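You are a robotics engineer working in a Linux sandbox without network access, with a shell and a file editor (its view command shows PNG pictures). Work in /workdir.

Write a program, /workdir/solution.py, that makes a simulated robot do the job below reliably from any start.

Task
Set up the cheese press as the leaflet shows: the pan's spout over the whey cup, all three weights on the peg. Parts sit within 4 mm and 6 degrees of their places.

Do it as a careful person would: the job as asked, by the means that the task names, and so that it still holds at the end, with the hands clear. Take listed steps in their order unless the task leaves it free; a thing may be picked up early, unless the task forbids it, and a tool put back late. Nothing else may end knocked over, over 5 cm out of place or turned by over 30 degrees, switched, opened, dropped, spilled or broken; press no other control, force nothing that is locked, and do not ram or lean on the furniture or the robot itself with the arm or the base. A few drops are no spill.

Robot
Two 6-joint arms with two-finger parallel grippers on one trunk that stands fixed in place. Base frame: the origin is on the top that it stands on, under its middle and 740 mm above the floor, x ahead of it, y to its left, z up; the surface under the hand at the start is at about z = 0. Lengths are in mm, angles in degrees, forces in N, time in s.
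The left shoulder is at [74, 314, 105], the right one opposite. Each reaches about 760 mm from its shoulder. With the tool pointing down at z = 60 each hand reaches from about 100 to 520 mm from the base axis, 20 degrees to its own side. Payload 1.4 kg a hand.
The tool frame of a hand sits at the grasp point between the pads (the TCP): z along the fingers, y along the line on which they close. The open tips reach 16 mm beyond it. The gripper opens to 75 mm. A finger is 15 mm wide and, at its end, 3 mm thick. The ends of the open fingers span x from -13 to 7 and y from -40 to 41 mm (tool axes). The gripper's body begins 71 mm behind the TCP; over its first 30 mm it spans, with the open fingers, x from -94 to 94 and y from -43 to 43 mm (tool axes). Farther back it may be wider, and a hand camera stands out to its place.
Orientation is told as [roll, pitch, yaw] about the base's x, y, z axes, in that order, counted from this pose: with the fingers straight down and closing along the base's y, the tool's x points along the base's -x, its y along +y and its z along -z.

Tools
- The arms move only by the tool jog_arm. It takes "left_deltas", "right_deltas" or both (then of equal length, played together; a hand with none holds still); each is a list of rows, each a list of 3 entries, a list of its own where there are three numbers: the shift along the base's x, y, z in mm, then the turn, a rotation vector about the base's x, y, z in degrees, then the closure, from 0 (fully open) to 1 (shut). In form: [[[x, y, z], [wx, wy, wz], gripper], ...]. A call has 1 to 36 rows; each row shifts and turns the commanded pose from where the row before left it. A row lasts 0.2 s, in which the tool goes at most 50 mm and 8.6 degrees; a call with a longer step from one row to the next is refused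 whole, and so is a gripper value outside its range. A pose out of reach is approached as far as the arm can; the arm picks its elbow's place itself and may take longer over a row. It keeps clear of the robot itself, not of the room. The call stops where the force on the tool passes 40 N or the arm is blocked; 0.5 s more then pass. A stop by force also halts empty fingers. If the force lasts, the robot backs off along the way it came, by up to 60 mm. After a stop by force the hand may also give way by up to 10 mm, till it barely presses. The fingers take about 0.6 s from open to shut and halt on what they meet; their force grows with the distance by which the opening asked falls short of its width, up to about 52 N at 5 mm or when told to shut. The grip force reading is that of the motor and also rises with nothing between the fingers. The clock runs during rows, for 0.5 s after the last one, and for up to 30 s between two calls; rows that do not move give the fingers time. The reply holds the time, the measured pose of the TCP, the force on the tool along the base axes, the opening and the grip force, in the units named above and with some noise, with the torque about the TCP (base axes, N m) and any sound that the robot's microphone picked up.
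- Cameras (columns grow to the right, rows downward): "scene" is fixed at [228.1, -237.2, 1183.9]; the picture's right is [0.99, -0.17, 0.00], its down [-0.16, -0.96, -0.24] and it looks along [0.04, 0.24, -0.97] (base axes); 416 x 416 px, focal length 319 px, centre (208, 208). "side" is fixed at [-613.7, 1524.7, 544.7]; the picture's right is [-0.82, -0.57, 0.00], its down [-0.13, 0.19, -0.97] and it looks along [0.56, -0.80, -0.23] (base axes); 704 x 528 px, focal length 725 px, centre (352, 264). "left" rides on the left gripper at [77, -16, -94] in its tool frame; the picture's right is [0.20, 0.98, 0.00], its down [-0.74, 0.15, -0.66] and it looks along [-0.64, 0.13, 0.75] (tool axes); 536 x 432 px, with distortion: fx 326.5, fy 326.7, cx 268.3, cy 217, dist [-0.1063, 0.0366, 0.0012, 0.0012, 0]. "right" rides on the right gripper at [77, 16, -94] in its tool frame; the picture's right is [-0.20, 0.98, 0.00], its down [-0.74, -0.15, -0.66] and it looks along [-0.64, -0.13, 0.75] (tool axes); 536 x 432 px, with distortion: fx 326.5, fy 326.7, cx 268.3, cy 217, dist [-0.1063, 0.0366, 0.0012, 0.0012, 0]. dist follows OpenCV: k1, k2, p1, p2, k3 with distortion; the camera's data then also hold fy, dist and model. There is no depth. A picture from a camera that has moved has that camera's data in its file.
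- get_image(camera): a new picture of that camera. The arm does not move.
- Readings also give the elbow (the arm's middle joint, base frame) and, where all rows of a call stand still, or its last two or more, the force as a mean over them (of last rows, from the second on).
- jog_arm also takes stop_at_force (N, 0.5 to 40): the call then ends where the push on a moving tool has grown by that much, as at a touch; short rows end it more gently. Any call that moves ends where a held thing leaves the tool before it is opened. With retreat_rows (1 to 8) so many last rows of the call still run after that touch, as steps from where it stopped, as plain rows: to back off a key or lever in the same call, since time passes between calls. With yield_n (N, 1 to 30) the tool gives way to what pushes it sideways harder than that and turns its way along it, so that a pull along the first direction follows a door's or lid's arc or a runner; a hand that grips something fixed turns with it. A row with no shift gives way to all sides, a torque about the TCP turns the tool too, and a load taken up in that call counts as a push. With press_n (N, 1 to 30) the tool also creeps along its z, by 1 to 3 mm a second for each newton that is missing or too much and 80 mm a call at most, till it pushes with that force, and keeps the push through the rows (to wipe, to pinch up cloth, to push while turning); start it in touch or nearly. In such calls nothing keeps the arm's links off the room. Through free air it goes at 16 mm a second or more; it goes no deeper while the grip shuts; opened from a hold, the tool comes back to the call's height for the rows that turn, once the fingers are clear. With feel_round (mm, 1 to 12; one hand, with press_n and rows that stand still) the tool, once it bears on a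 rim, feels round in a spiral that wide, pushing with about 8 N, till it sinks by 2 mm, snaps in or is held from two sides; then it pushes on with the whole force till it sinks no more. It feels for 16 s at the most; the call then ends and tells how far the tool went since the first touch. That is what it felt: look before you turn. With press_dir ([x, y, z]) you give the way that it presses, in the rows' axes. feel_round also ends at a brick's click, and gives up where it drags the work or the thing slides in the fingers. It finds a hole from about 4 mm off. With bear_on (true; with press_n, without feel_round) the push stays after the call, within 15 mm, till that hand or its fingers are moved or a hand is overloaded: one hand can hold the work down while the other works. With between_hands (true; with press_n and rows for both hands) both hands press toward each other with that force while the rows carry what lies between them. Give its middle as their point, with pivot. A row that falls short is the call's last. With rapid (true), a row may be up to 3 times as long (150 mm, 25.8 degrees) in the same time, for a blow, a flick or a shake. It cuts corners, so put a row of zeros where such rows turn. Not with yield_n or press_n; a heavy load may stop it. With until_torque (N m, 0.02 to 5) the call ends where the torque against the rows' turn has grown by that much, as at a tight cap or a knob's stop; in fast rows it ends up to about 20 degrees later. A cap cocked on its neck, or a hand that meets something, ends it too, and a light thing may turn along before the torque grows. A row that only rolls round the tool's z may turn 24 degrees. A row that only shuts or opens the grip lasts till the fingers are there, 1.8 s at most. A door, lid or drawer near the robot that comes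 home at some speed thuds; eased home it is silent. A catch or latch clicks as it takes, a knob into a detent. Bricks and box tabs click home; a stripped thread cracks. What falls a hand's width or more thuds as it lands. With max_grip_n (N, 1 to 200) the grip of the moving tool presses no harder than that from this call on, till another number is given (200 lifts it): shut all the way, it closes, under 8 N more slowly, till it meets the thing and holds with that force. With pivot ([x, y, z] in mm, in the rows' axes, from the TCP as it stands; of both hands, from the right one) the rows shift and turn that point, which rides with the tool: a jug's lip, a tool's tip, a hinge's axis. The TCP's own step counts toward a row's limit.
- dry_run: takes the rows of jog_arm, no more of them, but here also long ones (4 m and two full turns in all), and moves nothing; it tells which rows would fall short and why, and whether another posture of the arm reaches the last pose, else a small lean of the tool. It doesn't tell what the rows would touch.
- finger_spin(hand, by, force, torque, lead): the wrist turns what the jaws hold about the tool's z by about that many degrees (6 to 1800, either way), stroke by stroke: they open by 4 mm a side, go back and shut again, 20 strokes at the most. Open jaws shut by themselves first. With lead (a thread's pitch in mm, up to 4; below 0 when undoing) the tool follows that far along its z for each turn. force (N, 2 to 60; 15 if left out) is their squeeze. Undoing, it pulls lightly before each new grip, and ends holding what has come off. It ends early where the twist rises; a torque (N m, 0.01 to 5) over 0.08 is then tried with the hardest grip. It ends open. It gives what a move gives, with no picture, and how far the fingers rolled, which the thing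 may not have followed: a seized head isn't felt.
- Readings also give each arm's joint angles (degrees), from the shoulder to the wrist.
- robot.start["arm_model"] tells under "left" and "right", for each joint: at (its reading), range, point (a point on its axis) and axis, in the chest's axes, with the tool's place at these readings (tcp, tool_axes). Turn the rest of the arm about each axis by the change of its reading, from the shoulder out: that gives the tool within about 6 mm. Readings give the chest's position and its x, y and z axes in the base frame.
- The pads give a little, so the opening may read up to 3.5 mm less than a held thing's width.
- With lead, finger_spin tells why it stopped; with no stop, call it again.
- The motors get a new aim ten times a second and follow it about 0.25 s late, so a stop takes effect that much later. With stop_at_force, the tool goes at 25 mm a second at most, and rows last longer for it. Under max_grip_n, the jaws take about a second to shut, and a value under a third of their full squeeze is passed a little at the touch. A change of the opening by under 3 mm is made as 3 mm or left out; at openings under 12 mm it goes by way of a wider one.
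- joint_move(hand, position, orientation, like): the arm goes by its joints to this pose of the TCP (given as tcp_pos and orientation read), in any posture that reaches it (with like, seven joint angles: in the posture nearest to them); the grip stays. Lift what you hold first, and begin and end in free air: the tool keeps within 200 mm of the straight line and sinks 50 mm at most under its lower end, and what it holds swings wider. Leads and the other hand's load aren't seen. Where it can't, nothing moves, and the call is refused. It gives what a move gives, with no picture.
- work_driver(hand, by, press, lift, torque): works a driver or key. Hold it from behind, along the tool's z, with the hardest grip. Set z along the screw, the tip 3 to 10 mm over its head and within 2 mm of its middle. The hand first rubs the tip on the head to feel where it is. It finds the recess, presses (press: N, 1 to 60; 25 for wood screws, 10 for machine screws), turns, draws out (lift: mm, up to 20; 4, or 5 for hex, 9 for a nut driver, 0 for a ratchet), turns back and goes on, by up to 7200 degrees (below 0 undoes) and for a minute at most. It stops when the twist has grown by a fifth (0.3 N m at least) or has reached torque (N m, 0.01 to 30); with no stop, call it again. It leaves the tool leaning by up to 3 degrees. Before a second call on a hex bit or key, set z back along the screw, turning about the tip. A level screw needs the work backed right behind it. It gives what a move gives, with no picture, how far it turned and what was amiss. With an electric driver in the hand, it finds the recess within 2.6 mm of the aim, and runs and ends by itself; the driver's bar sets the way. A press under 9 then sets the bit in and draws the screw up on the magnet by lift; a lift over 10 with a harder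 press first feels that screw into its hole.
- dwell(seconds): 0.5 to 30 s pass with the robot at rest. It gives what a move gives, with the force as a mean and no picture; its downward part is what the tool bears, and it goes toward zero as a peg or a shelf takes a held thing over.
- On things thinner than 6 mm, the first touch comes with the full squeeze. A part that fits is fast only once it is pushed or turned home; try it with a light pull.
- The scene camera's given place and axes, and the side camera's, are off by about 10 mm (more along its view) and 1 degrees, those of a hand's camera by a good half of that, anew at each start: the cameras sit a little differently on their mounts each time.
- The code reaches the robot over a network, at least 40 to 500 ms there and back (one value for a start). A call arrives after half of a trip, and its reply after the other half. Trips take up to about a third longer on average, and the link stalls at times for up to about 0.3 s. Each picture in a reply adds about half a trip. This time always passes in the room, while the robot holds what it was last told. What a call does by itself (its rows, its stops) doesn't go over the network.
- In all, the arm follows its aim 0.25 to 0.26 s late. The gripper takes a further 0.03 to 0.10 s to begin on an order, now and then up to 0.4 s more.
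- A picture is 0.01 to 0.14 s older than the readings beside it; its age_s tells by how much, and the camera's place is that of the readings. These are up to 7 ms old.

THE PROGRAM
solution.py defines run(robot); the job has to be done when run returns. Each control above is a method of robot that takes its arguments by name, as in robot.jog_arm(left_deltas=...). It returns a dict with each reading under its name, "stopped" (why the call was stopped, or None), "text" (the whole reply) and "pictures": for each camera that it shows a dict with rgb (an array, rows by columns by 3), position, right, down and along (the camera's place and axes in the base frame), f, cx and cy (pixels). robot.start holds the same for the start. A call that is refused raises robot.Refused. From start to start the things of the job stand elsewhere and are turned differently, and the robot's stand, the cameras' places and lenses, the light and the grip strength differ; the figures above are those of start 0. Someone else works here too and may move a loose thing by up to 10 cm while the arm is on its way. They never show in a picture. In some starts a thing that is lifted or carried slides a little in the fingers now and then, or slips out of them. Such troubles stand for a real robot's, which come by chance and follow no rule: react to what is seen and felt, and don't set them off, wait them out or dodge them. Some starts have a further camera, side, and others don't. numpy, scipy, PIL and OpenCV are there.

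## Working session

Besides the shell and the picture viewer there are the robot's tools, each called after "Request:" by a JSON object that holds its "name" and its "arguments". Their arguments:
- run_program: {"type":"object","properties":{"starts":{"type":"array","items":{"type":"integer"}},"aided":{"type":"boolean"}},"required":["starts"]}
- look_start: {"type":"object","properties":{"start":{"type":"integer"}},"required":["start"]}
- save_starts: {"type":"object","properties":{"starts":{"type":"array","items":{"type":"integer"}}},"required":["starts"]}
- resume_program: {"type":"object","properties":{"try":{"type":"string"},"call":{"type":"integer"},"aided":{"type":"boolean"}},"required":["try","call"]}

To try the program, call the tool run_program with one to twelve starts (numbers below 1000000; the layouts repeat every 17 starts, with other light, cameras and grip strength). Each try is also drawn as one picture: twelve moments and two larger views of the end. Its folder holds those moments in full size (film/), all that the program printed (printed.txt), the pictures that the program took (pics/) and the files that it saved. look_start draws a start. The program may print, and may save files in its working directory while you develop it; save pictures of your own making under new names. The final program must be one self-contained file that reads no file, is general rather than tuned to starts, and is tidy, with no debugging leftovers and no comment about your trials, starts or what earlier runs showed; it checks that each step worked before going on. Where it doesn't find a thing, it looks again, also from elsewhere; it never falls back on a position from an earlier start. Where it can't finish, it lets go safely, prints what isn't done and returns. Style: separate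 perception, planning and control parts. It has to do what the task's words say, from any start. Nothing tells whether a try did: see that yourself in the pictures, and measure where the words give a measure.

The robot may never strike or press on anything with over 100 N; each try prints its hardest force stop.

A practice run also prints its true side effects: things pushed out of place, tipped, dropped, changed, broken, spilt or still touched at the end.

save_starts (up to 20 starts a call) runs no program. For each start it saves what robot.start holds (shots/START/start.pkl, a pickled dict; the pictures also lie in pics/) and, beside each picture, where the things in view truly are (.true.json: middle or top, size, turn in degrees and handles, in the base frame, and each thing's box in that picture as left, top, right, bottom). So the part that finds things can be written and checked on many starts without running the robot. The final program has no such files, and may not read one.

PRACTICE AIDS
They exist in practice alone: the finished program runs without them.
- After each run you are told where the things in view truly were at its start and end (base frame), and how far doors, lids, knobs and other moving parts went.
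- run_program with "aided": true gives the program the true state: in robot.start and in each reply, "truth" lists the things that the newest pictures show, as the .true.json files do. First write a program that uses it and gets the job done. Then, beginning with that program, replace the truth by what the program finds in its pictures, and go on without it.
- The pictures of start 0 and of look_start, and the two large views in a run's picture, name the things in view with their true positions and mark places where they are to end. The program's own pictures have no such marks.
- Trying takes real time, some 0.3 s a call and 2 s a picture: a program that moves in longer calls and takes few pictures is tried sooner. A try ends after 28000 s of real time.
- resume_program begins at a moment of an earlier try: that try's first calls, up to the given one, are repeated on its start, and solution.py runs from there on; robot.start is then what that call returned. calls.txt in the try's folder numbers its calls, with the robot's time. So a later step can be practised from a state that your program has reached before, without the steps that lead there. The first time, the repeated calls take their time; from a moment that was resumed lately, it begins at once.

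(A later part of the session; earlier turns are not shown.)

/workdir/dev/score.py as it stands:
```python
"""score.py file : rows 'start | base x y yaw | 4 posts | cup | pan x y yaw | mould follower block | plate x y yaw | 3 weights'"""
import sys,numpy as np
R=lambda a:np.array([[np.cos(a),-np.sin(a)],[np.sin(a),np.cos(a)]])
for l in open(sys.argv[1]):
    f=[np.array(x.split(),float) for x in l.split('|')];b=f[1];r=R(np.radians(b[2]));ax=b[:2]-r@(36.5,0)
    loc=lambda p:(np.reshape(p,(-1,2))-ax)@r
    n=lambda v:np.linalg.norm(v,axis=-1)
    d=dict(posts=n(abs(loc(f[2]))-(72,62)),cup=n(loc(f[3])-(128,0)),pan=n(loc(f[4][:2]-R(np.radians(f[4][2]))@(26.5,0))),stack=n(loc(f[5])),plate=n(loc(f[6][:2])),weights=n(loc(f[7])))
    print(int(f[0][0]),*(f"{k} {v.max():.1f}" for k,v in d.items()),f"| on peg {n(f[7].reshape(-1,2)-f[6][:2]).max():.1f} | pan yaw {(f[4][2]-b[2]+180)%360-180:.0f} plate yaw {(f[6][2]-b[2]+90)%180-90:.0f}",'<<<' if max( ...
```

Request:
{"name": "run_program", "arguments": {"starts": [1030,1031,1032,1033,1034,1035,1036,1037,1038,1039,1040,1041], "aided": false}}

```text
start 1030: the program ran to its end; ended at 861 s after 760 calls; force stops 0; side effects: none; picture: runs/028_start1030/film.png
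truly, at the start (base frame, mm): cheese press base middle [398.0, 53.0, 27.0], turned -93.0 degrees; guide post middle [500.0, 542.0, 101.0], turned -90.0 degrees; guide post middle [500.0, 487.0, 101.0], turned -90.0 degrees; guide post middle [500.0, 432.0, 101.0], turned -90.0 degrees; guide post middle [499.0, 377.0, 101.0], turned -90.0 degrees; whey cup middle [198.0, -492.0, 28.0], turned -162.0 degrees; drip pan middle [229.0, -202.0, 18.0], turned 128.0 degrees; filled cheese mould middle [408.0, -260.0, 48.0], turned 160.0 degrees; round follower middle [405.0, -381.0, 27.0], turned -89.0 degrees; pusher block middle [343.0, -513.0, 28.0], turned -180.0 degrees; pressing plate middle [312.0, 440.0, 61.0], turned -8.0 degrees; iron weight middle [245.0, 290.0, 21.0], turned 156.0 degrees; iron weight middle [374.0, 305.0, 21.0], turned -90.0 degrees; iron weight middle [464.0, 305.0, 21.0], turned -90.0 degrees; right press board middle [320.0, -352.0, 4.0], turned -89.0 degrees; left press board middle [384.0, 417.0, 17.0], turned -90.0 degrees
truly, at the end (base frame, mm): cheese press base middle [398.0, 53.0, 27.0], turned -93.0 degrees; guide post middle [341.0, 164.0, 113.0], turned -149.0 degrees; guide post middle [334.0, 21.0, 113.0], turned -158.0 degrees; guide post middle [465.0, 159.0, 113.0], turned -123.0 degrees; guide post middle [458.0, 15.0, 113.0], turned -138.0 degrees; whey cup middle [392.0, -37.0, 26.0], turned -24.0 degrees; drip pan middle [399.0, 62.0, 60.0], turned -93.0 degrees; filled cheese mould middle [399.0, 90.0, 96.0], turned -156.0 degrees; round follower middle [397.0, 90.0, 129.0], turned -33.0 degrees; pusher block middle [397.0, 90.0, 145.0], turned -72.0 degrees; pressing plate middle [400.0, 90.0, 220.0], turned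 -92.0 degrees; iron weight middle [399.0, 91.0, 247.0], turned 59.0 degrees; iron weight middle [399.0, 91.0, 221.0], turned -151.0 degrees; iron weight middle [399.0, 90.0, 195.0], turned -141.0 degrees; right press board middle [320.0, -352.0, 4.0], turned -89.0 degrees; left press board middle [384.0, 417.0, 17.0], turned -90.0 degrees
The cheese press is set up.

start 1031: the program ran to its end; ended at 974 s after 764 calls; force stops 0; side effects: none; picture: runs/028_start1031/film.png
truly, at the start (base frame, mm): cheese press base middle [348.0, 93.0, 27.0], turned 164.0 degrees; guide post middle [501.0, 564.0, 101.0], turned -88.0 degrees; guide post middle [502.0, 510.0, 101.0], turned -88.0 degrees; guide post middle [504.0, 455.0, 101.0], turned -88.0 degrees; guide post middle [505.0, 400.0, 101.0], turned -88.0 degrees; whey cup middle [237.0, -519.0, 28.0], turned 153.0 degrees; drip pan middle [245.0, -227.0, 18.0], turned 51.0 degrees; filled cheese mould middle [413.0, -283.0, 48.0], turned -88.0 degrees; round follower middle [289.0, -414.0, 27.0], turned 110.0 degrees; pusher block middle [394.0, -508.0, 31.0], turned 129.0 degrees; pressing plate middle [328.0, 479.0, 61.0], turned -88.0 degrees; iron weight middle [281.0, 329.0, 21.0], turned -122.0 degrees; iron weight middle [371.0, 320.0, 21.0], turned -165.0 degrees; iron weight middle [462.0, 317.0, 21.0], turned 90.0 degrees; right press board middle [341.0, -371.0, 4.0], turned -88.0 degrees; left press board middle [389.0, 436.0, 17.0], turned -88.0 degrees
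truly, at the end (base frame, mm): cheese press base middle [348.0, 93.0, 27.0], turned 164.0 degrees; guide post middle [331.0, 162.0, 113.0], turned -148.0 degrees; guide post middle [298.0, 43.0, 113.0], turned -157.0 degrees; guide post middle [470.0, 122.0, 113.0], turned -127.0 degrees; guide post middle [436.0, 3.0, 113.0], turned -137.0 degrees; whey cup middle [261.0, 117.0, 26.0], turned -162.0 degrees; drip pan middle [357.0, 90.0, 60.0], turned 164.0 degrees; filled cheese mould middle [383.0, 83.0, 96.0], turned -40.0 degrees; round follower middle [384.0, 83.0, 129.0], turned -151.0 degrees; pusher block middle [384.0, 82.0, 145.0], turned -152.0 degrees; pressing plate middle [384.0, 84.0, 220.0], turned 164.0 degrees; iron weight middle [383.0, 83.0, 247.0], turned 162.0 degrees; iron weight middle [385.0, 84.0, 221.0], turned 145.0 degrees; iron weight middle [384.0, 84.0, 195.0], turned 35.0 degrees; right press board middle [341.0, -371.0, 4.0], turned -88.0 degrees; left press board middle [389.0, 437.0, 17.0], turned -88.0 degrees
The cheese press is set up.

start 1032: the program ran to its end; ended at 887 s after 796 calls; force stops 0; side effects: none; picture: runs/028_start1032/film.png
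truly, at the start (base frame, mm): cheese press base middle [349.0, 71.0, 27.0], turned -111.0 degrees; guide post middle [505.0, 550.0, 101.0], turned -90.0 degrees; guide post middle [505.0, 495.0, 101.0], turned -90.0 degrees; guide post middle [505.0, 440.0, 101.0], turned -90.0 degrees; guide post middle [505.0, 385.0, 101.0], turned -90.0 degrees; whey cup middle [261.0, -525.0, 26.0], turned -12.0 degrees; drip pan middle [225.0, -317.0, 18.0], turned 95.0 degrees; filled cheese mould middle [390.0, -271.0, 48.0], turned -172.0 degrees; round follower middle [430.0, -395.0, 27.0], turned -90.0 degrees; pusher block middle [373.0, -499.0, 31.0], turned -168.0 degrees; pressing plate middle [389.0, 452.0, 61.0], turned -90.0 degrees; iron weight middle [235.0, 320.0, 20.0], turned -89.0 degrees; iron weight middle [369.0, 301.0, 21.0], turned -127.0 degrees; iron weight middle [470.0, 313.0, 21.0], turned -90.0 degrees; right press board middle [345.0, -365.0, 4.0], turned -90.0 degrees; left press board middle [390.0, 425.0, 17.0], turned -90.0 degrees
truly, at the end (base frame, mm): cheese press base middle [349.0, 71.0, 27.0], turned -111.0 degrees; guide post middle [331.0, 194.0, 113.0], turned -142.0 degrees; guide post middle [279.0, 60.0, 113.0], turned -166.0 degrees; guide post middle [446.0, 150.0, 113.0], turned -132.0 degrees; guide post middle [394.0, 15.0, 113.0], turned -141.0 degrees; whey cup middle [315.0, -15.0, 26.0], turned 135.0 degrees; drip pan middle [353.0, 79.0, 60.0], turned -111.0 degrees; filled cheese mould middle [361.0, 106.0, 96.0], turned -141.0 degrees; round follower middle [362.0, 105.0, 129.0], turned -26.0 degrees; pusher block middle [362.0, 106.0, 145.0], turned -85.0 degrees; pressing plate middle [362.0, 105.0, 220.0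], turned -111.0 degrees; iron weight middle [363.0, 104.0, 247.0], turned -117.0 degrees; iron weight middle [363.0, 105.0, 221.0], turned -177.0 degrees; iron weight middle [362.0, 106.0, 195.0], turned -92.0 degrees; right press board middle [345.0, -365.0, 4.0], turned -90.0 degrees; left press board middle [390.0, 425.0, 17.0], turned -90.0 degrees
The cheese press is set up.

start 1033: the program ran to its end; ended at 1012 s after 767 calls; force stops 0; side effects: none; picture: runs/028_start1033/film.png
truly, at the start (base frame, mm): cheese press base middle [317.0, 67.0, 27.0], turned -101.0 degrees; guide post middle [505.0, 550.0, 101.0], turned -90.0 degrees; guide post middle [505.0, 495.0, 101.0], turned -90.0 degrees; guide post middle [505.0, 440.0, 101.0], turned -90.0 degrees; guide post middle [505.0, 385.0, 101.0], turned -90.0 degrees; whey cup middle [418.0, -497.0, 28.0], turned 165.0 degrees; drip pan middle [218.0, -287.0, 18.0], turned -109.0 degrees; filled cheese mould middle [401.0, -276.0, 48.0], turned -94.0 degrees; round follower middle [408.0, -376.0, 27.0], turned -99.0 degrees; pusher block middle [232.0, -496.0, 31.0], turned 20.0 degrees; pressing plate middle [274.0, 469.0, 61.0], turned 20.0 degrees; iron weight middle [290.0, 313.0, 21.0], turned -90.0 degrees; iron weight middle [446.0, 419.0, 21.0], turned 174.0 degrees; iron weight middle [470.0, 313.0, 21.0], turned -90.0 degrees; right press board middle [321.0, -356.0, 4.0], turned -94.0 degrees; left press board middle [390.0, 425.0, 17.0], turned -90.0 degrees
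truly, at the end (base frame, mm): cheese press base middle [317.0, 67.0, 27.0], turned -101.0 degrees; guide post middle [277.0, 186.0, 113.0], turned -146.0 degrees; guide post middle [250.0, 44.0, 113.0], turned -170.0 degrees; guide post middle [398.0, 163.0, 113.0], turned -131.0 degrees; guide post middle [372.0, 21.0, 113.0], turned -140.0 degrees; whey cup middle [299.0, -22.0, 26.0], turned -90.0 degrees; drip pan middle [318.0, 76.0, 60.0], turned -102.0 degrees; filled cheese mould middle [324.0, 104.0, 96.0], turned -38.0 degrees; round follower middle [325.0, 104.0, 129.0], turned -30.0 degrees; pusher block middle [324.0, 104.0, 145.0], turned 144.0 degrees; pressing plate middle [323.0, 104.0, 220.0], turned -101.0 degrees; iron weight middle [322.0, 104.0, 247.0], turned -156.0 degrees; iron weight middle [323.0, 104.0, 221.0], turned 128.0 degrees; iron weight middle [324.0, 104.0, 195.0], turned -132.0 degrees; right press board middle [321.0, -356.0, 4.0], turned -94.0 degrees; left press board middle [390.0, 425.0, 17.0], turned -90.0 degrees
The cheese press is set up.

start 1034: the program ran to its end; ended at 880 s after 722 calls; force stops 0; side effects: none; picture: runs/028_start1034/film.png
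truly, at the start (base frame, mm): cheese press base middle [342.0, 150.0, 27.0], turned -170.0 degrees; guide post middle [505.0, 550.0, 101.0], turned -90.0 degrees; guide post middle [505.0, 495.0, 101.0], turned -90.0 degrees; guide post middle [505.0, 440.0, 101.0], turned -90.0 degrees; guide post middle [505.0, 385.0, 101.0], turned -90.0 degrees; whey cup middle [207.0, -502.0, 28.0], turned 177.0 degrees; drip pan middle [268.0, -363.0, 18.0], turned 89.0 degrees; filled cheese mould middle [408.0, -274.0, 48.0], turned 6.0 degrees; round follower middle [417.0, -470.0, 27.0], turned 109.0 degrees; pusher block middle [305.0, -521.0, 31.0], turned -121.0 degrees; pressing plate middle [330.0, 470.0, 61.0], turned -90.0 degrees; iron weight middle [452.0, 399.0, 21.0], turned -2.0 degrees; iron weight middle [258.0, 320.0, 21.0], turned -39.0 degrees; iron weight middle [470.0, 313.0, 21.0], turned -90.0 degrees; right press board middle [329.0, -385.0, 4.0], turned -92.0 degrees; left press board middle [390.0, 425.0, 17.0], turned -90.0 degrees
truly, at the end (base frame, mm): cheese press base middle [342.0, 150.0, 27.0], turned -170.0 degrees; guide post middle [296.0, 205.0, 113.0], turned -140.0 degrees; guide post middle [318.0, 83.0, 113.0], turned -149.0 degrees; guide post middle [438.0, 231.0, 113.0], turned -119.0 degrees; guide post middle [460.0, 109.0, 113.0], turned -125.0 degrees; whey cup middle [252.0, 135.0, 26.0], turned -97.0 degrees; drip pan middle [350.0, 152.0, 60.0], turned -170.0 degrees; filled cheese mould middle [377.0, 157.0, 96.0], turned 74.0 degrees; round follower middle [379.0, 158.0, 129.0], turned -175.0 degrees; pusher block middle [379.0, 156.0, 145.0], turned -36.0 degrees; pressing plate middle [377.0, 158.0, 220.0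], turned -169.0 degrees; iron weight middle [376.0, 157.0, 221.0], turned -36.0 degrees; iron weight middle [377.0, 158.0, 247.0], turned -109.0 degrees; iron weight middle [377.0, 157.0, 195.0], turned -54.0 degrees; right press board middle [329.0, -385.0, 4.0], turned -92.0 degrees; left press board middle [390.0, 425.0, 17.0], turned -90.0 degrees
The cheese press is set up.

start 1035: the program ran to its end; ended at 1000 s after 751 calls; force stops 0; side effects: none; picture: runs/028_start1035/film.png
truly, at the start (base frame, mm): cheese press base middle [326.0, 71.0, 27.0], turned -103.0 degrees; guide post middle [505.0, 550.0, 101.0], turned -90.0 degrees; guide post middle [505.0, 495.0, 101.0], turned -90.0 degrees; guide post middle [505.0, 440.0, 101.0], turned -90.0 degrees; guide post middle [505.0, 385.0, 101.0], turned -90.0 degrees; whey cup middle [293.0, -474.0, 28.0], turned 20.0 degrees; drip pan middle [257.0, -218.0, 18.0], turned 116.0 degrees; filled cheese mould middle [420.0, -280.0, 48.0], turned -90.0 degrees; round follower middle [432.0, -494.0, 27.0], turned 61.0 degrees; pusher block middle [293.0, -392.0, 31.0], turned -70.0 degrees; pressing plate middle [330.0, 470.0, 61.0], turned -90.0 degrees; iron weight middle [260.0, 307.0, 21.0], turned 122.0 degrees; iron weight middle [385.0, 297.0, 21.0], turned -98.0 degrees; iron weight middle [470.0, 313.0, 21.0], turned -90.0 degrees; right press board middle [345.0, -365.0, 4.0], turned -90.0 degrees; left press board middle [390.0, 425.0, 17.0], turned -90.0 degrees
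truly, at the end (base frame, mm): cheese press base middle [326.0, 71.0, 27.0], turned -103.0 degrees; guide post middle [290.0, 190.0, 113.0], turned -149.0 degrees; guide post middle [258.0, 50.0, 113.0], turned -174.0 degrees; guide post middle [410.0, 163.0, 113.0], turned -132.0 degrees; guide post middle [379.0, 22.0, 113.0], turned -143.0 degrees; whey cup middle [305.0, -18.0, 26.0], turned 147.0 degrees; drip pan middle [327.0, 80.0, 60.0], turned -103.0 degrees; filled cheese mould middle [334.0, 105.0, 96.0], turned -34.0 degrees; round follower middle [334.0, 107.0, 129.0], turned 129.0 degrees; pusher block middle [334.0, 106.0, 145.0], turned 44.0 degrees; pressing plate middle [333.0, 105.0, 220.0], turned -103.0 degrees; iron weight middle [334.0, 106.0, 247.0], turned 50.0 degrees; iron weight middle [334.0, 106.0, 221.0], turned -91.0 degrees; iron weight middle [333.0, 106.0, 195.0], turned -108.0 degrees; right press board middle [345.0, -365.0, 4.0], turned -90.0 degrees; left press board middle [390.0, 425.0, 17.0], turned -90.0 degrees
The cheese press is set up.

start 1036: the program ran to its end; ended at 993 s after 800 calls; force stops 0; side effects: none; picture: runs/028_start1036/film.png
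truly, at the start (base frame, mm): cheese press base middle [246.0, 102.0, 27.0], turned -122.0 degrees; guide post middle [505.0, 550.0, 101.0], turned -90.0 degrees; guide post middle [505.0, 495.0, 101.0], turned -90.0 degrees; guide post middle [505.0, 440.0, 101.0], turned -90.0 degrees; guide post middle [505.0, 385.0, 101.0], turned -90.0 degrees; whey cup middle [268.0, -490.0, 28.0], turned 81.0 degrees; drip pan middle [257.0, -214.0, 18.0], turned -61.0 degrees; filled cheese mould middle [411.0, -234.0, 48.0], turned -178.0 degrees; round follower middle [448.0, -485.0, 27.0], turned -173.0 degrees; pusher block middle [183.0, -462.0, 28.0], turned 26.0 degrees; pressing plate middle [286.0, 470.0, 61.0], turned -156.0 degrees; iron weight middle [290.0, 313.0, 21.0], turned -90.0 degrees; iron weight middle [380.0, 313.0, 21.0], turned -90.0 degrees; iron weight middle [469.0, 289.0, 21.0], turned -140.0 degrees; right press board middle [345.0, -365.0, 4.0], turned -90.0 degrees; left press board middle [390.0, 425.0, 17.0], turned -90.0 degrees
truly, at the end (base frame, mm): cheese press base middle [246.0, 102.0, 27.0], turned -122.0 degrees; guide post middle [252.0, 227.0, 113.0], turned -134.0 degrees; guide post middle [175.0, 106.0, 113.0], turned -168.0 degrees; guide post middle [357.0, 161.0, 113.0], turned -133.0 degrees; guide post middle [280.0, 39.0, 113.0], turned -148.0 degrees; whey cup middle [197.0, 26.0, 26.0], turned -173.0 degrees; drip pan middle [251.0, 111.0, 60.0], turned -122.0 degrees; filled cheese mould middle [266.0, 135.0, 96.0], turned -124.0 degrees; round follower middle [267.0, 134.0, 129.0], turned -86.0 degrees; pusher block middle [267.0, 133.0, 145.0], turned -171.0 degrees; pressing plate middle [265.0, 133.0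, 220.0], turned 58.0 degrees; iron weight middle [265.0, 132.0, 247.0], turned -67.0 degrees; iron weight middle [265.0, 134.0, 221.0], turned -95.0 degrees; iron weight middle [266.0, 133.0, 195.0], turned 176.0 degrees; right press board middle [345.0, -365.0, 4.0], turned -90.0 degrees; left press board middle [390.0, 425.0, 17.0], turned -90.0 degrees
The cheese press is set up.

start 1037: the program ran to its end; ended at 1279 s after 920 calls; force stops 0; side effects: none; picture: runs/028_start1037/film.png
truly, at the start (base frame, mm): cheese press base middle [297.0, 138.0, 27.0], turned -8.0 degrees; guide post middle [504.0, 553.0, 101.0], turned -90.0 degrees; guide post middle [504.0, 498.0, 101.0], turned -90.0 degrees; guide post middle [504.0, 443.0, 101.0], turned -90.0 degrees; guide post middle [504.0, 388.0, 101.0], turned -90.0 degrees; whey cup middle [231.0, -482.0, 28.0], turned -23.0 degrees; drip pan middle [267.0, -210.0, 18.0], turned -114.0 degrees; filled cheese mould middle [429.0, -242.0, 48.0], turned -159.0 degrees; round follower middle [430.0, -395.0, 27.0], turned -90.0 degrees; pusher block middle [322.0, -391.0, 31.0], turned 161.0 degrees; pressing plate middle [329.0, 472.0, 61.0], turned -90.0 degrees; iron weight middle [226.0, 312.0, 18.0], turned 40.0 degrees; iron weight middle [313.0, 291.0, 21.0], turned -180.0 degrees; iron weight middle [469.0, 316.0, 21.0], turned -90.0 degrees; right press board middle [345.0, -365.0, 4.0], turned -90.0 degrees; left press board middle [389.0, 427.0, 17.0], turned -90.0 degrees
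truly, at the end (base frame, mm): cheese press base middle [297.0, 138.0, 27.0], turned -8.0 degrees; guide post middle [198.0, 214.0, 113.0], turned -148.0 degrees; guide post middle [181.0, 91.0, 113.0], turned -177.0 degrees; guide post middle [340.0, 195.0, 113.0], turned -128.0 degrees; guide post middle [324.0, 72.0, 113.0], turned -138.0 degrees; whey cup middle [387.0, 127.0, 26.0], turned 87.0 degrees; drip pan middle [288.0, 139.0, 60.0], turned -8.0 degrees; filled cheese mould middle [261.0, 143.0, 96.0], turned -100.0 degrees; round follower middle [263.0, 144.0, 129.0], turned 7.0 degrees; pusher block middle [262.0, 143.0, 145.0], turned -94.0 degrees; pressing plate middle [262.0, 142.0, 220.0], turned 172.0 degrees; iron weight middle [262.0, 142.0, 247.0], turned -30.0 degrees; iron weight middle [261.0, 143.0, 221.0], turned -169.0 degrees; iron weight middle [261.0, 143.0, 195.0], turned -109.0 degrees; right press board middle [345.0, -365.0, 4.0], turned -90.0 degrees; left press board middle [389.0, 427.0, 17.0], turned -90.0 degrees
The cheese press is set up.

start 1038: the program ran to its end; ended at 849 s after 777 calls; force stops 0; side effects: none; picture: runs/028_start1038/film.png
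truly, at the start (base frame, mm): cheese press base middle [395.0, 76.0, 27.0], turned -97.0 degrees; guide post middle [505.0, 550.0, 101.0], turned -90.0 degrees; guide post middle [505.0, 495.0, 101.0], turned -90.0 degrees; guide post middle [505.0, 440.0, 101.0], turned -90.0 degrees; guide post middle [505.0, 385.0, 101.0], turned -90.0 degrees; whey cup middle [210.0, -462.0, 28.0], turned -7.0 degrees; drip pan middle [248.0, -215.0, 18.0], turned -56.0 degrees; filled cheese mould middle [420.0, -280.0, 48.0], turned -90.0 degrees; round follower middle [430.0, -395.0, 27.0], turned -90.0 degrees; pusher block middle [440.0, -530.0, 28.0], turned -143.0 degrees; pressing plate middle [303.0, 447.0, 61.0], turned 3.0 degrees; iron weight middle [290.0, 313.0, 21.0], turned -90.0 degrees; iron weight middle [380.0, 313.0, 21.0], turned -90.0 degrees; iron weight middle [470.0, 313.0, 21.0], turned -90.0 degrees; right press board middle [345.0, -365.0, 4.0], turned -90.0 degrees; left press board middle [390.0, 425.0, 17.0], turned -90.0 degrees
truly, at the end (base frame, mm): cheese press base middle [395.0, 76.0, 27.0], turned -97.0 degrees; guide post middle [346.0, 191.0, 113.0], turned -142.0 degrees; guide post middle [329.0, 48.0, 113.0], turned -163.0 degrees; guide post middle [469.0, 176.0, 113.0], turned -126.0 degrees; guide post middle [452.0, 34.0, 113.0], turned -132.0 degrees; whey cup middle [383.0, -14.0, 26.0], turned 136.0 degrees; drip pan middle [395.0, 84.0, 60.0], turned -97.0 degrees; filled cheese mould middle [400.0, 113.0, 96.0], turned -45.0 degrees; round follower middle [401.0, 113.0, 129.0], turned -32.0 degrees; pusher block middle [400.0, 112.0, 145.0], turned -54.0 degrees; pressing plate middle [398.0, 112.0, 220.0], turned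 -97.0 degrees; iron weight middle [397.0, 112.0, 247.0], turned -147.0 degrees; iron weight middle [398.0, 112.0, 221.0], turned -137.0 degrees; iron weight middle [398.0, 111.0, 195.0], turned -127.0 degrees; right press board middle [345.0, -365.0, 4.0], turned -90.0 degrees; left press board middle [390.0, 425.0, 17.0], turned -90.0 degrees
The cheese press is set up.

start 1039: the program ran to its end; ended at 1004 s after 751 calls; force stops 0; side effects: none; picture: runs/028_start1039/film.png
truly, at the start (base frame, mm): cheese press base middle [333.0, 94.0, 27.0], turned 176.0 degrees; guide post middle [503.0, 552.0, 101.0], turned -89.0 degrees; guide post middle [504.0, 497.0, 101.0], turned -89.0 degrees; guide post middle [505.0, 442.0, 101.0], turned -89.0 degrees; guide post middle [506.0, 387.0, 101.0], turned -89.0 degrees; whey cup middle [295.0, -484.0, 28.0], turned -174.0 degrees; drip pan middle [238.0, -339.0, 18.0], turned 61.0 degrees; filled cheese mould middle [402.0, -284.0, 48.0], turned -86.0 degrees; round follower middle [419.0, -398.0, 27.0], turned -86.0 degrees; pusher block middle [180.0, -511.0, 28.0], turned -109.0 degrees; pressing plate middle [357.0, 476.0, 61.0], turned -86.0 degrees; iron weight middle [250.0, 316.0, 21.0], turned -59.0 degrees; iron weight middle [388.0, 294.0, 21.0], turned -21.0 degrees; iron weight middle [472.0, 314.0, 21.0], turned -89.0 degrees; right press board middle [333.0, -374.0, 4.0], turned -86.0 degrees; left press board middle [390.0, 425.0, 17.0], turned -89.0 degrees
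truly, at the end (base frame, mm): cheese press base middle [333.0, 94.0, 27.0], turned 176.0 degrees; guide post middle [302.0, 159.0, 113.0], turned -150.0 degrees; guide post middle [293.0, 35.0, 113.0], turned -159.0 degrees; guide post middle [445.0, 149.0, 113.0], turned -135.0 degrees; guide post middle [437.0, 26.0, 113.0], turned -129.0 degrees; whey cup middle [242.0, 101.0, 26.0], turned -136.0 degrees; drip pan middle [343.0, 94.0, 60.0], turned 176.0 degrees; filled cheese mould middle [369.0, 92.0, 96.0], turned -47.0 degrees; round follower middle [370.0, 92.0, 129.0], turned -24.0 degrees; pusher block middle [370.0, 92.0, 145.0], turned 32.0 degrees; pressing plate middle [368.0, 93.0, 220.0], turned 176.0 degrees; iron weight middle [368.0, 92.0, 247.0], turned -41.0 degrees; iron weight middle [368.0, 93.0, 221.0], turned -58.0 degrees; iron weight middle [368.0, 94.0, 195.0], turned -101.0 degrees; right press board middle [333.0, -374.0, 4.0], turned -86.0 degrees; left press board middle [390.0, 425.0, 17.0], turned -89.0 degrees
The cheese press is set up.

start 1040: the program ran to its end; ended at 1050 s after 872 calls; force stops 0; side effects: none; picture: runs/028_start1040/film.png
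truly, at the start (base frame, mm): cheese press base middle [330.0, 217.0, 27.0], turned -171.0 degrees; guide post middle [482.0, 638.0, 101.0], turned -90.0 degrees; guide post middle [481.0, 583.0, 101.0], turned -90.0 degrees; guide post middle [481.0, 528.0, 101.0], turned -90.0 degrees; guide post middle [481.0, 473.0, 101.0], turned -90.0 degrees; whey cup middle [182.0, -383.0, 25.0], turned -25.0 degrees; drip pan middle [207.0, -218.0, 18.0], turned -106.0 degrees; filled cheese mould middle [432.0, -182.0, 48.0], turned -174.0 degrees; round follower middle [430.0, -295.0, 27.0], turned -90.0 degrees; pusher block middle [408.0, -389.0, 31.0], turned -171.0 degrees; pressing plate middle [327.0, 574.0, 61.0], turned 5.0 degrees; iron weight middle [265.0, 402.0, 21.0], turned -90.0 degrees; iron weight middle [355.0, 402.0, 21.0], turned -90.0 degrees; iron weight middle [445.0, 401.0, 21.0], turned -90.0 degrees; right press board middle [345.0, -265.0, 4.0], turned -90.0 degrees; left press board middle [366.0, 514.0, 17.0], turned -90.0 degrees
truly, at the end (base frame, mm): cheese press base middle [330.0, 217.0, 27.0], turned -171.0 degrees; guide post middle [285.0, 272.0, 113.0], turned -129.0 degrees; guide post middle [305.0, 150.0, 113.0], turned -159.0 degrees; guide post middle [426.0, 296.0, 113.0], turned -130.0 degrees; guide post middle [447.0, 173.0, 113.0], turned -115.0 degrees; whey cup middle [240.0, 202.0, 26.0], turned -153.0 degrees; drip pan middle [339.0, 218.0, 60.0], turned -170.0 degrees; filled cheese mould middle [365.0, 223.0, 96.0], turned -77.0 degrees; round follower middle [366.0, 223.0, 129.0], turned -30.0 degrees; pusher block middle [366.0, 223.0, 145.0], turned -94.0 degrees; pressing plate middle [365.0, 222.0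, 220.0], turned 9.0 degrees; iron weight middle [363.0, 222.0, 247.0], turned -80.0 degrees; iron weight middle [363.0, 222.0, 221.0], turned -124.0 degrees; iron weight middle [366.0, 222.0, 195.0], turned -125.0 degrees; right press board middle [345.0, -265.0, 4.0], turned -90.0 degrees; left press board middle [366.0, 514.0, 17.0], turned -90.0 degrees
The cheese press is set up.

start 1041: the program ran to its end; ended at 906 s after 796 calls; force stops 0; side effects: none; picture: runs/028_start1041/film.png
truly, at the start (base frame, mm): cheese press base middle [363.0, 83.0, 27.0], turned -95.0 degrees; guide post middle [482.0, 548.0, 101.0], turned -87.0 degrees; guide post middle [485.0, 493.0, 101.0], turned -87.0 degrees; guide post middle [488.0, 438.0, 101.0], turned -87.0 degrees; guide post middle [490.0, 383.0, 101.0], turned -87.0 degrees; whey cup middle [255.0, -470.0, 28.0], turned -90.0 degrees; drip pan middle [237.0, -329.0, 18.0], turned 84.0 degrees; filled cheese mould middle [420.0, -280.0, 48.0], turned -90.0 degrees; round follower middle [430.0, -395.0, 27.0], turned -90.0 degrees; pusher block middle [377.0, -512.0, 31.0], turned 82.0 degrees; pressing plate middle [344.0, 465.0, 61.0], turned 12.0 degrees; iron weight middle [279.0, 301.0, 21.0], turned -87.0 degrees; iron weight middle [359.0, 320.0, 21.0], turned 87.0 degrees; iron weight middle [459.0, 309.0, 21.0], turned -87.0 degrees; right press board middle [345.0, -365.0, 4.0], turned -90.0 degrees; left press board middle [373.0, 417.0, 17.0], turned -87.0 degrees
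truly, at the end (base frame, mm): cheese press base middle [363.0, 83.0, 27.0], turned -95.0 degrees; guide post middle [312.0, 198.0, 113.0], turned -140.0 degrees; guide post middle [298.0, 54.0, 113.0], turned -155.0 degrees; guide post middle [436.0, 186.0, 113.0], turned -125.0 degrees; guide post middle [422.0, 42.0, 113.0], turned -135.0 degrees; whey cup middle [353.0, -8.0, 26.0], turned 43.0 degrees; drip pan middle [364.0, 92.0, 60.0], turned -96.0 degrees; filled cheese mould middle [366.0, 119.0, 96.0], turned -36.0 degrees; round follower middle [367.0, 119.0, 129.0], turned -18.0 degrees; pusher block middle [367.0, 120.0, 145.0], turned 141.0 degrees; pressing plate middle [367.0, 120.0, 220.0], turned -96.0 degrees; iron weight middle [366.0, 119.0, 247.0], turned -79.0 degrees; iron weight middle [366.0, 119.0, 221.0], turned 75.0 degrees; iron weight middle [367.0, 120.0, 195.0], turned -129.0 degrees; right press board middle [345.0, -365.0, 4.0], turned -90.0 degrees; left press board middle [373.0, 417.0, 17.0], turned -87.0 degrees
The cheese press is set up.
```

```bash
cd /workdir && cat > tmp/b028.txt <<'E'
1030|398 53 -93|341 164 334 21 465 159 458 15|392 -37|399 62 -93|399 90 397 90 397 90|400 90 -92|399 91 399 91 399 90
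1031|348 93 164|331 162 298 43 470 122 436 3|261 117|357 90 164|383 83 384 83 384 82|384 84 164|383 83 385 84 384 84
1032|349 71 -111|331 194 279 60 446 150 394 15|315 -15|353 79 -111|361 106 362 105 362 106|362 105 -111|363 104 363 105 362 106
1033|317 67 -101|277 186 250 44 398 163 372 21|299 -22|318 76 -102|324 104 325 104 324 104|323 104 -101|322 104 323 104 324 104
1034|342 150 -170|296 205 318 83 438 231 460 109|252 135|350 152 -170|377 157 379 158 379 156|377 158 -169|376 157 377 158 377 157
1035|326 71 -103|290 190 258 50 410 163 379 22|305 -18|327 80 -103|334 105 334 107 334 106|333 105 -103|334 106 334 106 333 106
1036|246 102 -122|252 227 175 106 357 161 280 39|197 26|251 111 -122|266 135 267 134 267 133|265 133 58|265 132 265 134 266 133
1037|297 138 -8|198 214 181 91 340 195 324 72|387 127|288 139 -8|261 143 263 144 262 143|262 142 172|262 142 261 143 261 143
1038|395 76 -97|346 191 329 48 469 176 452 34|383 -14|395 84 -97|400 113 401 113 400 112|398 112 -97|397 112 398 112 398 111
1039|333 94 176|302 159 293 35 445 149 437 26|242 101|343 94 176|369 92 370 92 370 92|368 93 176|368 92 368 93 368 94
1040|330 217 -171|285 272 305 150 426 296 447 173|240 202|339 218 -170|365 223 366 223 366 223|365 222 9|363 222 363 222 366 222
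1041|363 83 -95|312 198 298 54 436 186 422 42|353 -8|364 92 -96|366 119 367 119 367 120|367 120 -96|366 119 366 119 367 120
E
python3 dev/score.py tmp/b028.txt; cmp solution.py tmp/final_028.py && echo same; ls runs/028_start1037 runs/028_start1040; for d in runs/028_start10*; do echo $d $(grep -ci "thud\|crack" $d/calls.txt) ; done; head -5 runs/028_start1037/calls.txt | cut -c1-200
```

```text
1030 posts 1.1 cup 1.8 pan 1.1 stack 3.0 plate 0.6 weights 1.8 | on peg 1.4 | pan yaw 0 plate yaw 1 
1031 posts 1.2 cup 1.6 pan 0.7 stack 1.3 plate 1.4 weights 2.2 | on peg 1.4 | pan yaw 0 plate yaw 0 
1032 posts 1.1 cup 1.3 pan 1.4 stack 1.4 plate 0.1 weights 1.4 | on peg 1.4 | pan yaw 0 plate yaw 0 
1033 posts 1.4 cup 1.0 pan 1.0 stack 1.6 plate 1.5 weights 2.3 | on peg 1.0 | pan yaw -1 plate yaw 0 
1034 posts 1.3 cup 0.9 pan 1.9 stack 2.0 plate 1.9 weights 2.1 | on peg 1.4 | pan yaw 0 plate yaw 1 
1035 posts 0.8 cup 0.4 pan 1.5 stack 1.6 plate 2.0 weights 1.3 | on peg 1.4 | pan yaw 0 plate yaw 0 
1036 posts 1.3 cup 1.7 pan 0.6 stack 2.1 plate 0.3 weights 1.1 | on peg 1.0 | pan yaw 0 plate yaw 0 
1037 posts 1.0 cup 1.8 pan 1.0 stack 2.3 plate 1.6 weights 1.6 | on peg 1.4 | pan yaw 0 plate yaw 0 
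1038 posts 0.8 cup 1.2 pan 2.3 stack 1.7 plate 1.5 weights 2.5 | on peg 1.0 | pan yaw 0 plate yaw 0 
1039 posts 1.4 cup 0.7 pan 0.7 stack 0.8 plate 2.1 weights 2.9 | on peg 1.0 | pan yaw 0 plate yaw 0 
1040 posts 1.7 cup 0.8 pan 1.0 stack 1.1 plate 1.3 weights 3.1 | on peg 2.0 | pan yaw 1 plate yaw 0 
1041 posts 2.0 cup 2.0 pan 1.2 stack 1.0 plate 1.0 weights 1.0 | on peg 1.4 | pan yaw -1 plate yaw -1 
same
runs/028_start1037:
calls.txt
film
film.png
pics
printed.txt
solution.py

runs/028_start1040:
calls.txt
film
film.png
pics
printed.txt
solution.py
runs/028_start1030 0
runs/028_start1031 0
runs/028_start1032 0
runs/028_start1033 0
runs/028_start1034 0
runs/028_start1035 0
runs/028_start1036 0
runs/028_start1037 0
runs/028_start1038 0
runs/028_start1039 0
runs/028_start1040 0
runs/028_start1041 0
1 0.3 s dry_run
2 5.9 s jog_arm
3 6.2 s dry_run
4 12.4 s jog_arm
5 12.8 s get_image
```

View /workdir/runs/028_start1037/film.png

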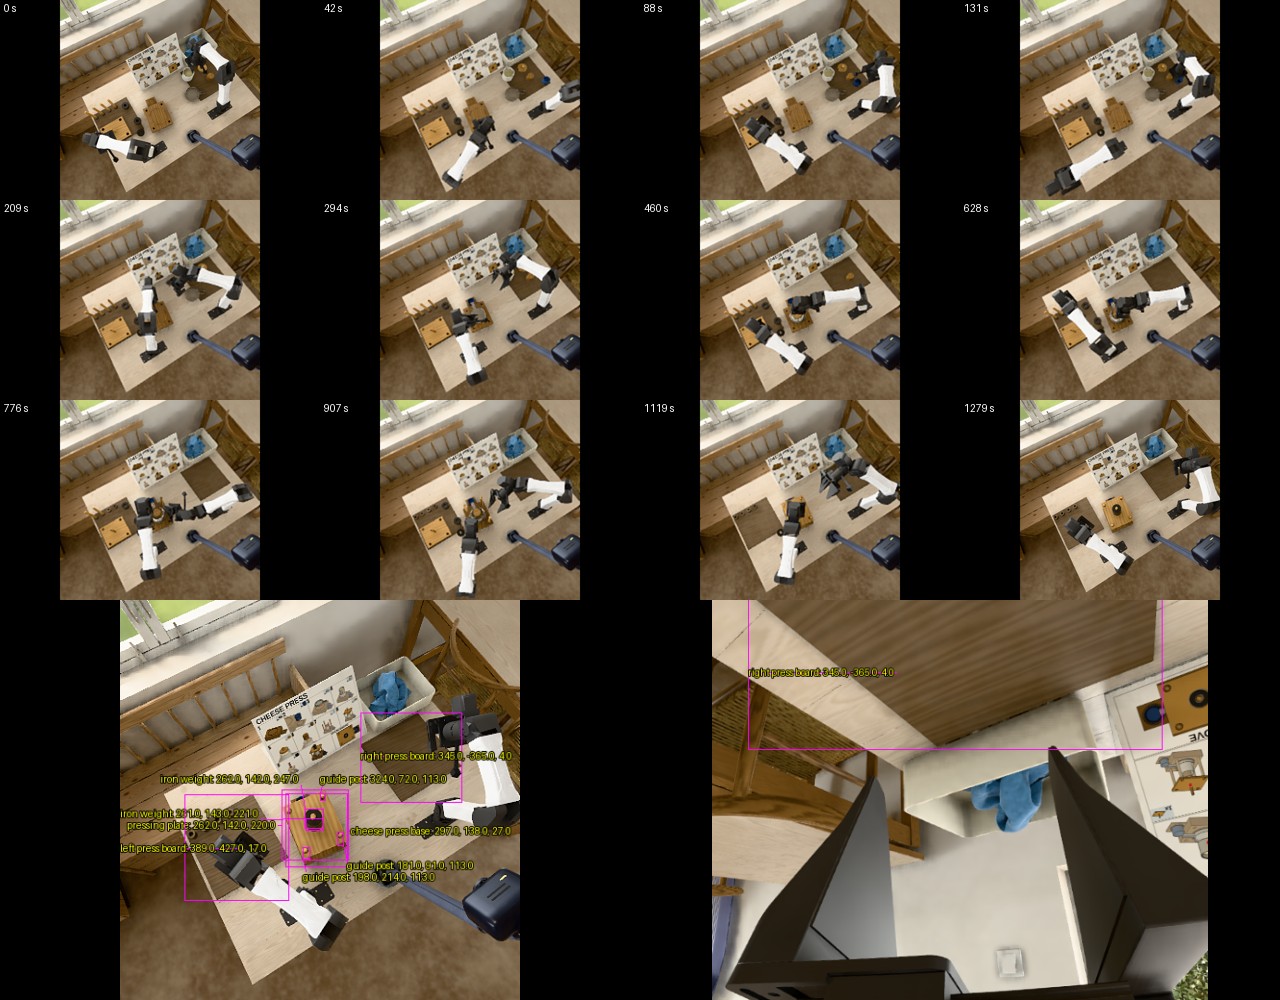

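View /workdir/runs/028_start1040/film.png

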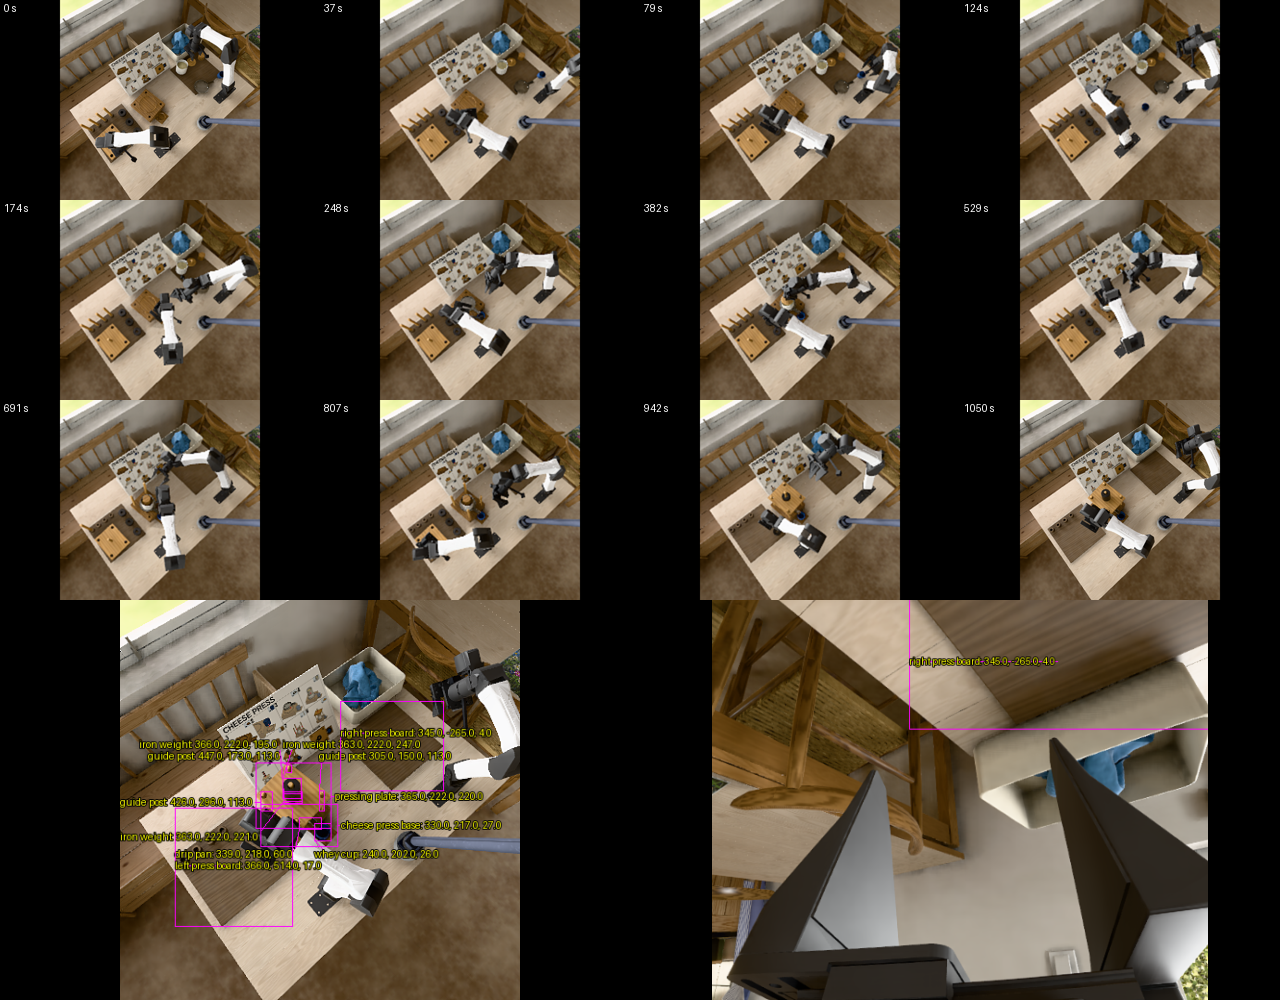

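```bash
cd /workdir && for d in runs/028_start10*; do echo $d calls=$(wc -l < $d/calls.txt) pics=$(ls $d/pics/*.png | wc -l) scene=$(ls $d/pics | grep -c 'scene.png') $(ls $d/pics | grep 'scene.png' | tr '\n' ' ') '|' $(awk '{$1="";$2="";$3=""; print}' $d/calls.txt | sort | uniq -c | tr '\n' ' ') ; done; cat runs/028_start1037/printed.txt; ls runs/028_start1037/pics | head; cat runs/028_start1037/pics/$(ls runs/028_start1037/pics | grep json | sed -n 20p)
```

```text
runs/028_start1030 calls=760 pics=192 scene=2 000_scene.png 007_scene.png | 265 dry_run 188 get_image 307 jog_arm
runs/028_start1031 calls=764 pics=188 scene=2 000_scene.png 007_scene.png | 269 dry_run 184 get_image 311 jog_arm
runs/028_start1032 calls=796 pics=199 scene=2 000_scene.png 007_scene.png | 278 dry_run 195 get_image 323 jog_arm
runs/028_start1033 calls=767 pics=196 scene=2 000_scene.png 007_scene.png | 265 dry_run 192 get_image 310 jog_arm
runs/028_start1034 calls=722 pics=180 scene=2 000_scene.png 007_scene.png | 252 dry_run 176 get_image 294 jog_arm
runs/028_start1035 calls=751 pics=194 scene=2 000_scene.png 007_scene.png | 259 dry_run 190 get_image 302 jog_arm
runs/028_start1036 calls=800 pics=209 scene=2 000_scene.png 007_scene.png | 276 dry_run 205 get_image 319 jog_arm
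runs/028_start1037 calls=920 pics=234 scene=3 000_scene.png 007_scene.png 058_scene.png | 319 dry_run 230 get_image 371 jog_arm
runs/028_start1038 calls=777 pics=197 scene=2 000_scene.png 007_scene.png | 270 dry_run 193 get_image 314 jog_arm
runs/028_start1039 calls=751 pics=193 scene=2 000_scene.png 007_scene.png | 259 dry_run 189 get_image 303 jog_arm
runs/028_start1040 calls=872 pics=227 scene=2 000_scene.png 007_scene.png | 299 dry_run 223 get_image 350 jog_arm
runs/028_start1041 calls=796 pics=199 scene=2 000_scene.png 007_scene.png | 277 dry_run 195 get_image 324 jog_arm
The cheese press is set up.
000_left.json
000_left.png
000_right.json
000_right.png
000_scene.json
000_scene.png
000_side.json
000_side.png
007_scene.json
007_scene.png
{"position": [173.6, -398.3, 173.9], "right": [0.1457, 0.9892, -0.0116], "down": [0.7417, -0.1014, 0.663], "along": [0.6547, -0.1053, -0.7485], "f": 326.5, "cx": 268.3, "cy": 217.0, "fy": 326.7, "dist": [-0.1063, 0.0366, 0.0012, 0.0012, 0], "model": "radial", "age_s": 0.029}
```

```bash
cd /workdir && python3 - <<'E'
import glob,cv2,numpy as np,os
d='runs/028_start1037/pics/'
fs=sorted(glob.glob(d+'*.png'))
i=fs.index(d+'058_scene.png')
sel=[d+'007_scene.png']+fs[i-11:i+4]
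ims=[]
for f in sel:
    im=cv2.resize(cv2.imread(f),(400,330));cv2.putText(im,os.path.basename(f)[:-4],(5,22),0,.7,(0,255,255),2);ims.append(im)
cv2.imwrite('tmp/a.png',np.vstack([np.hstack(ims[k:k+4]) for k in range(0,16,4)]))
E
```

```text
(no output)
```

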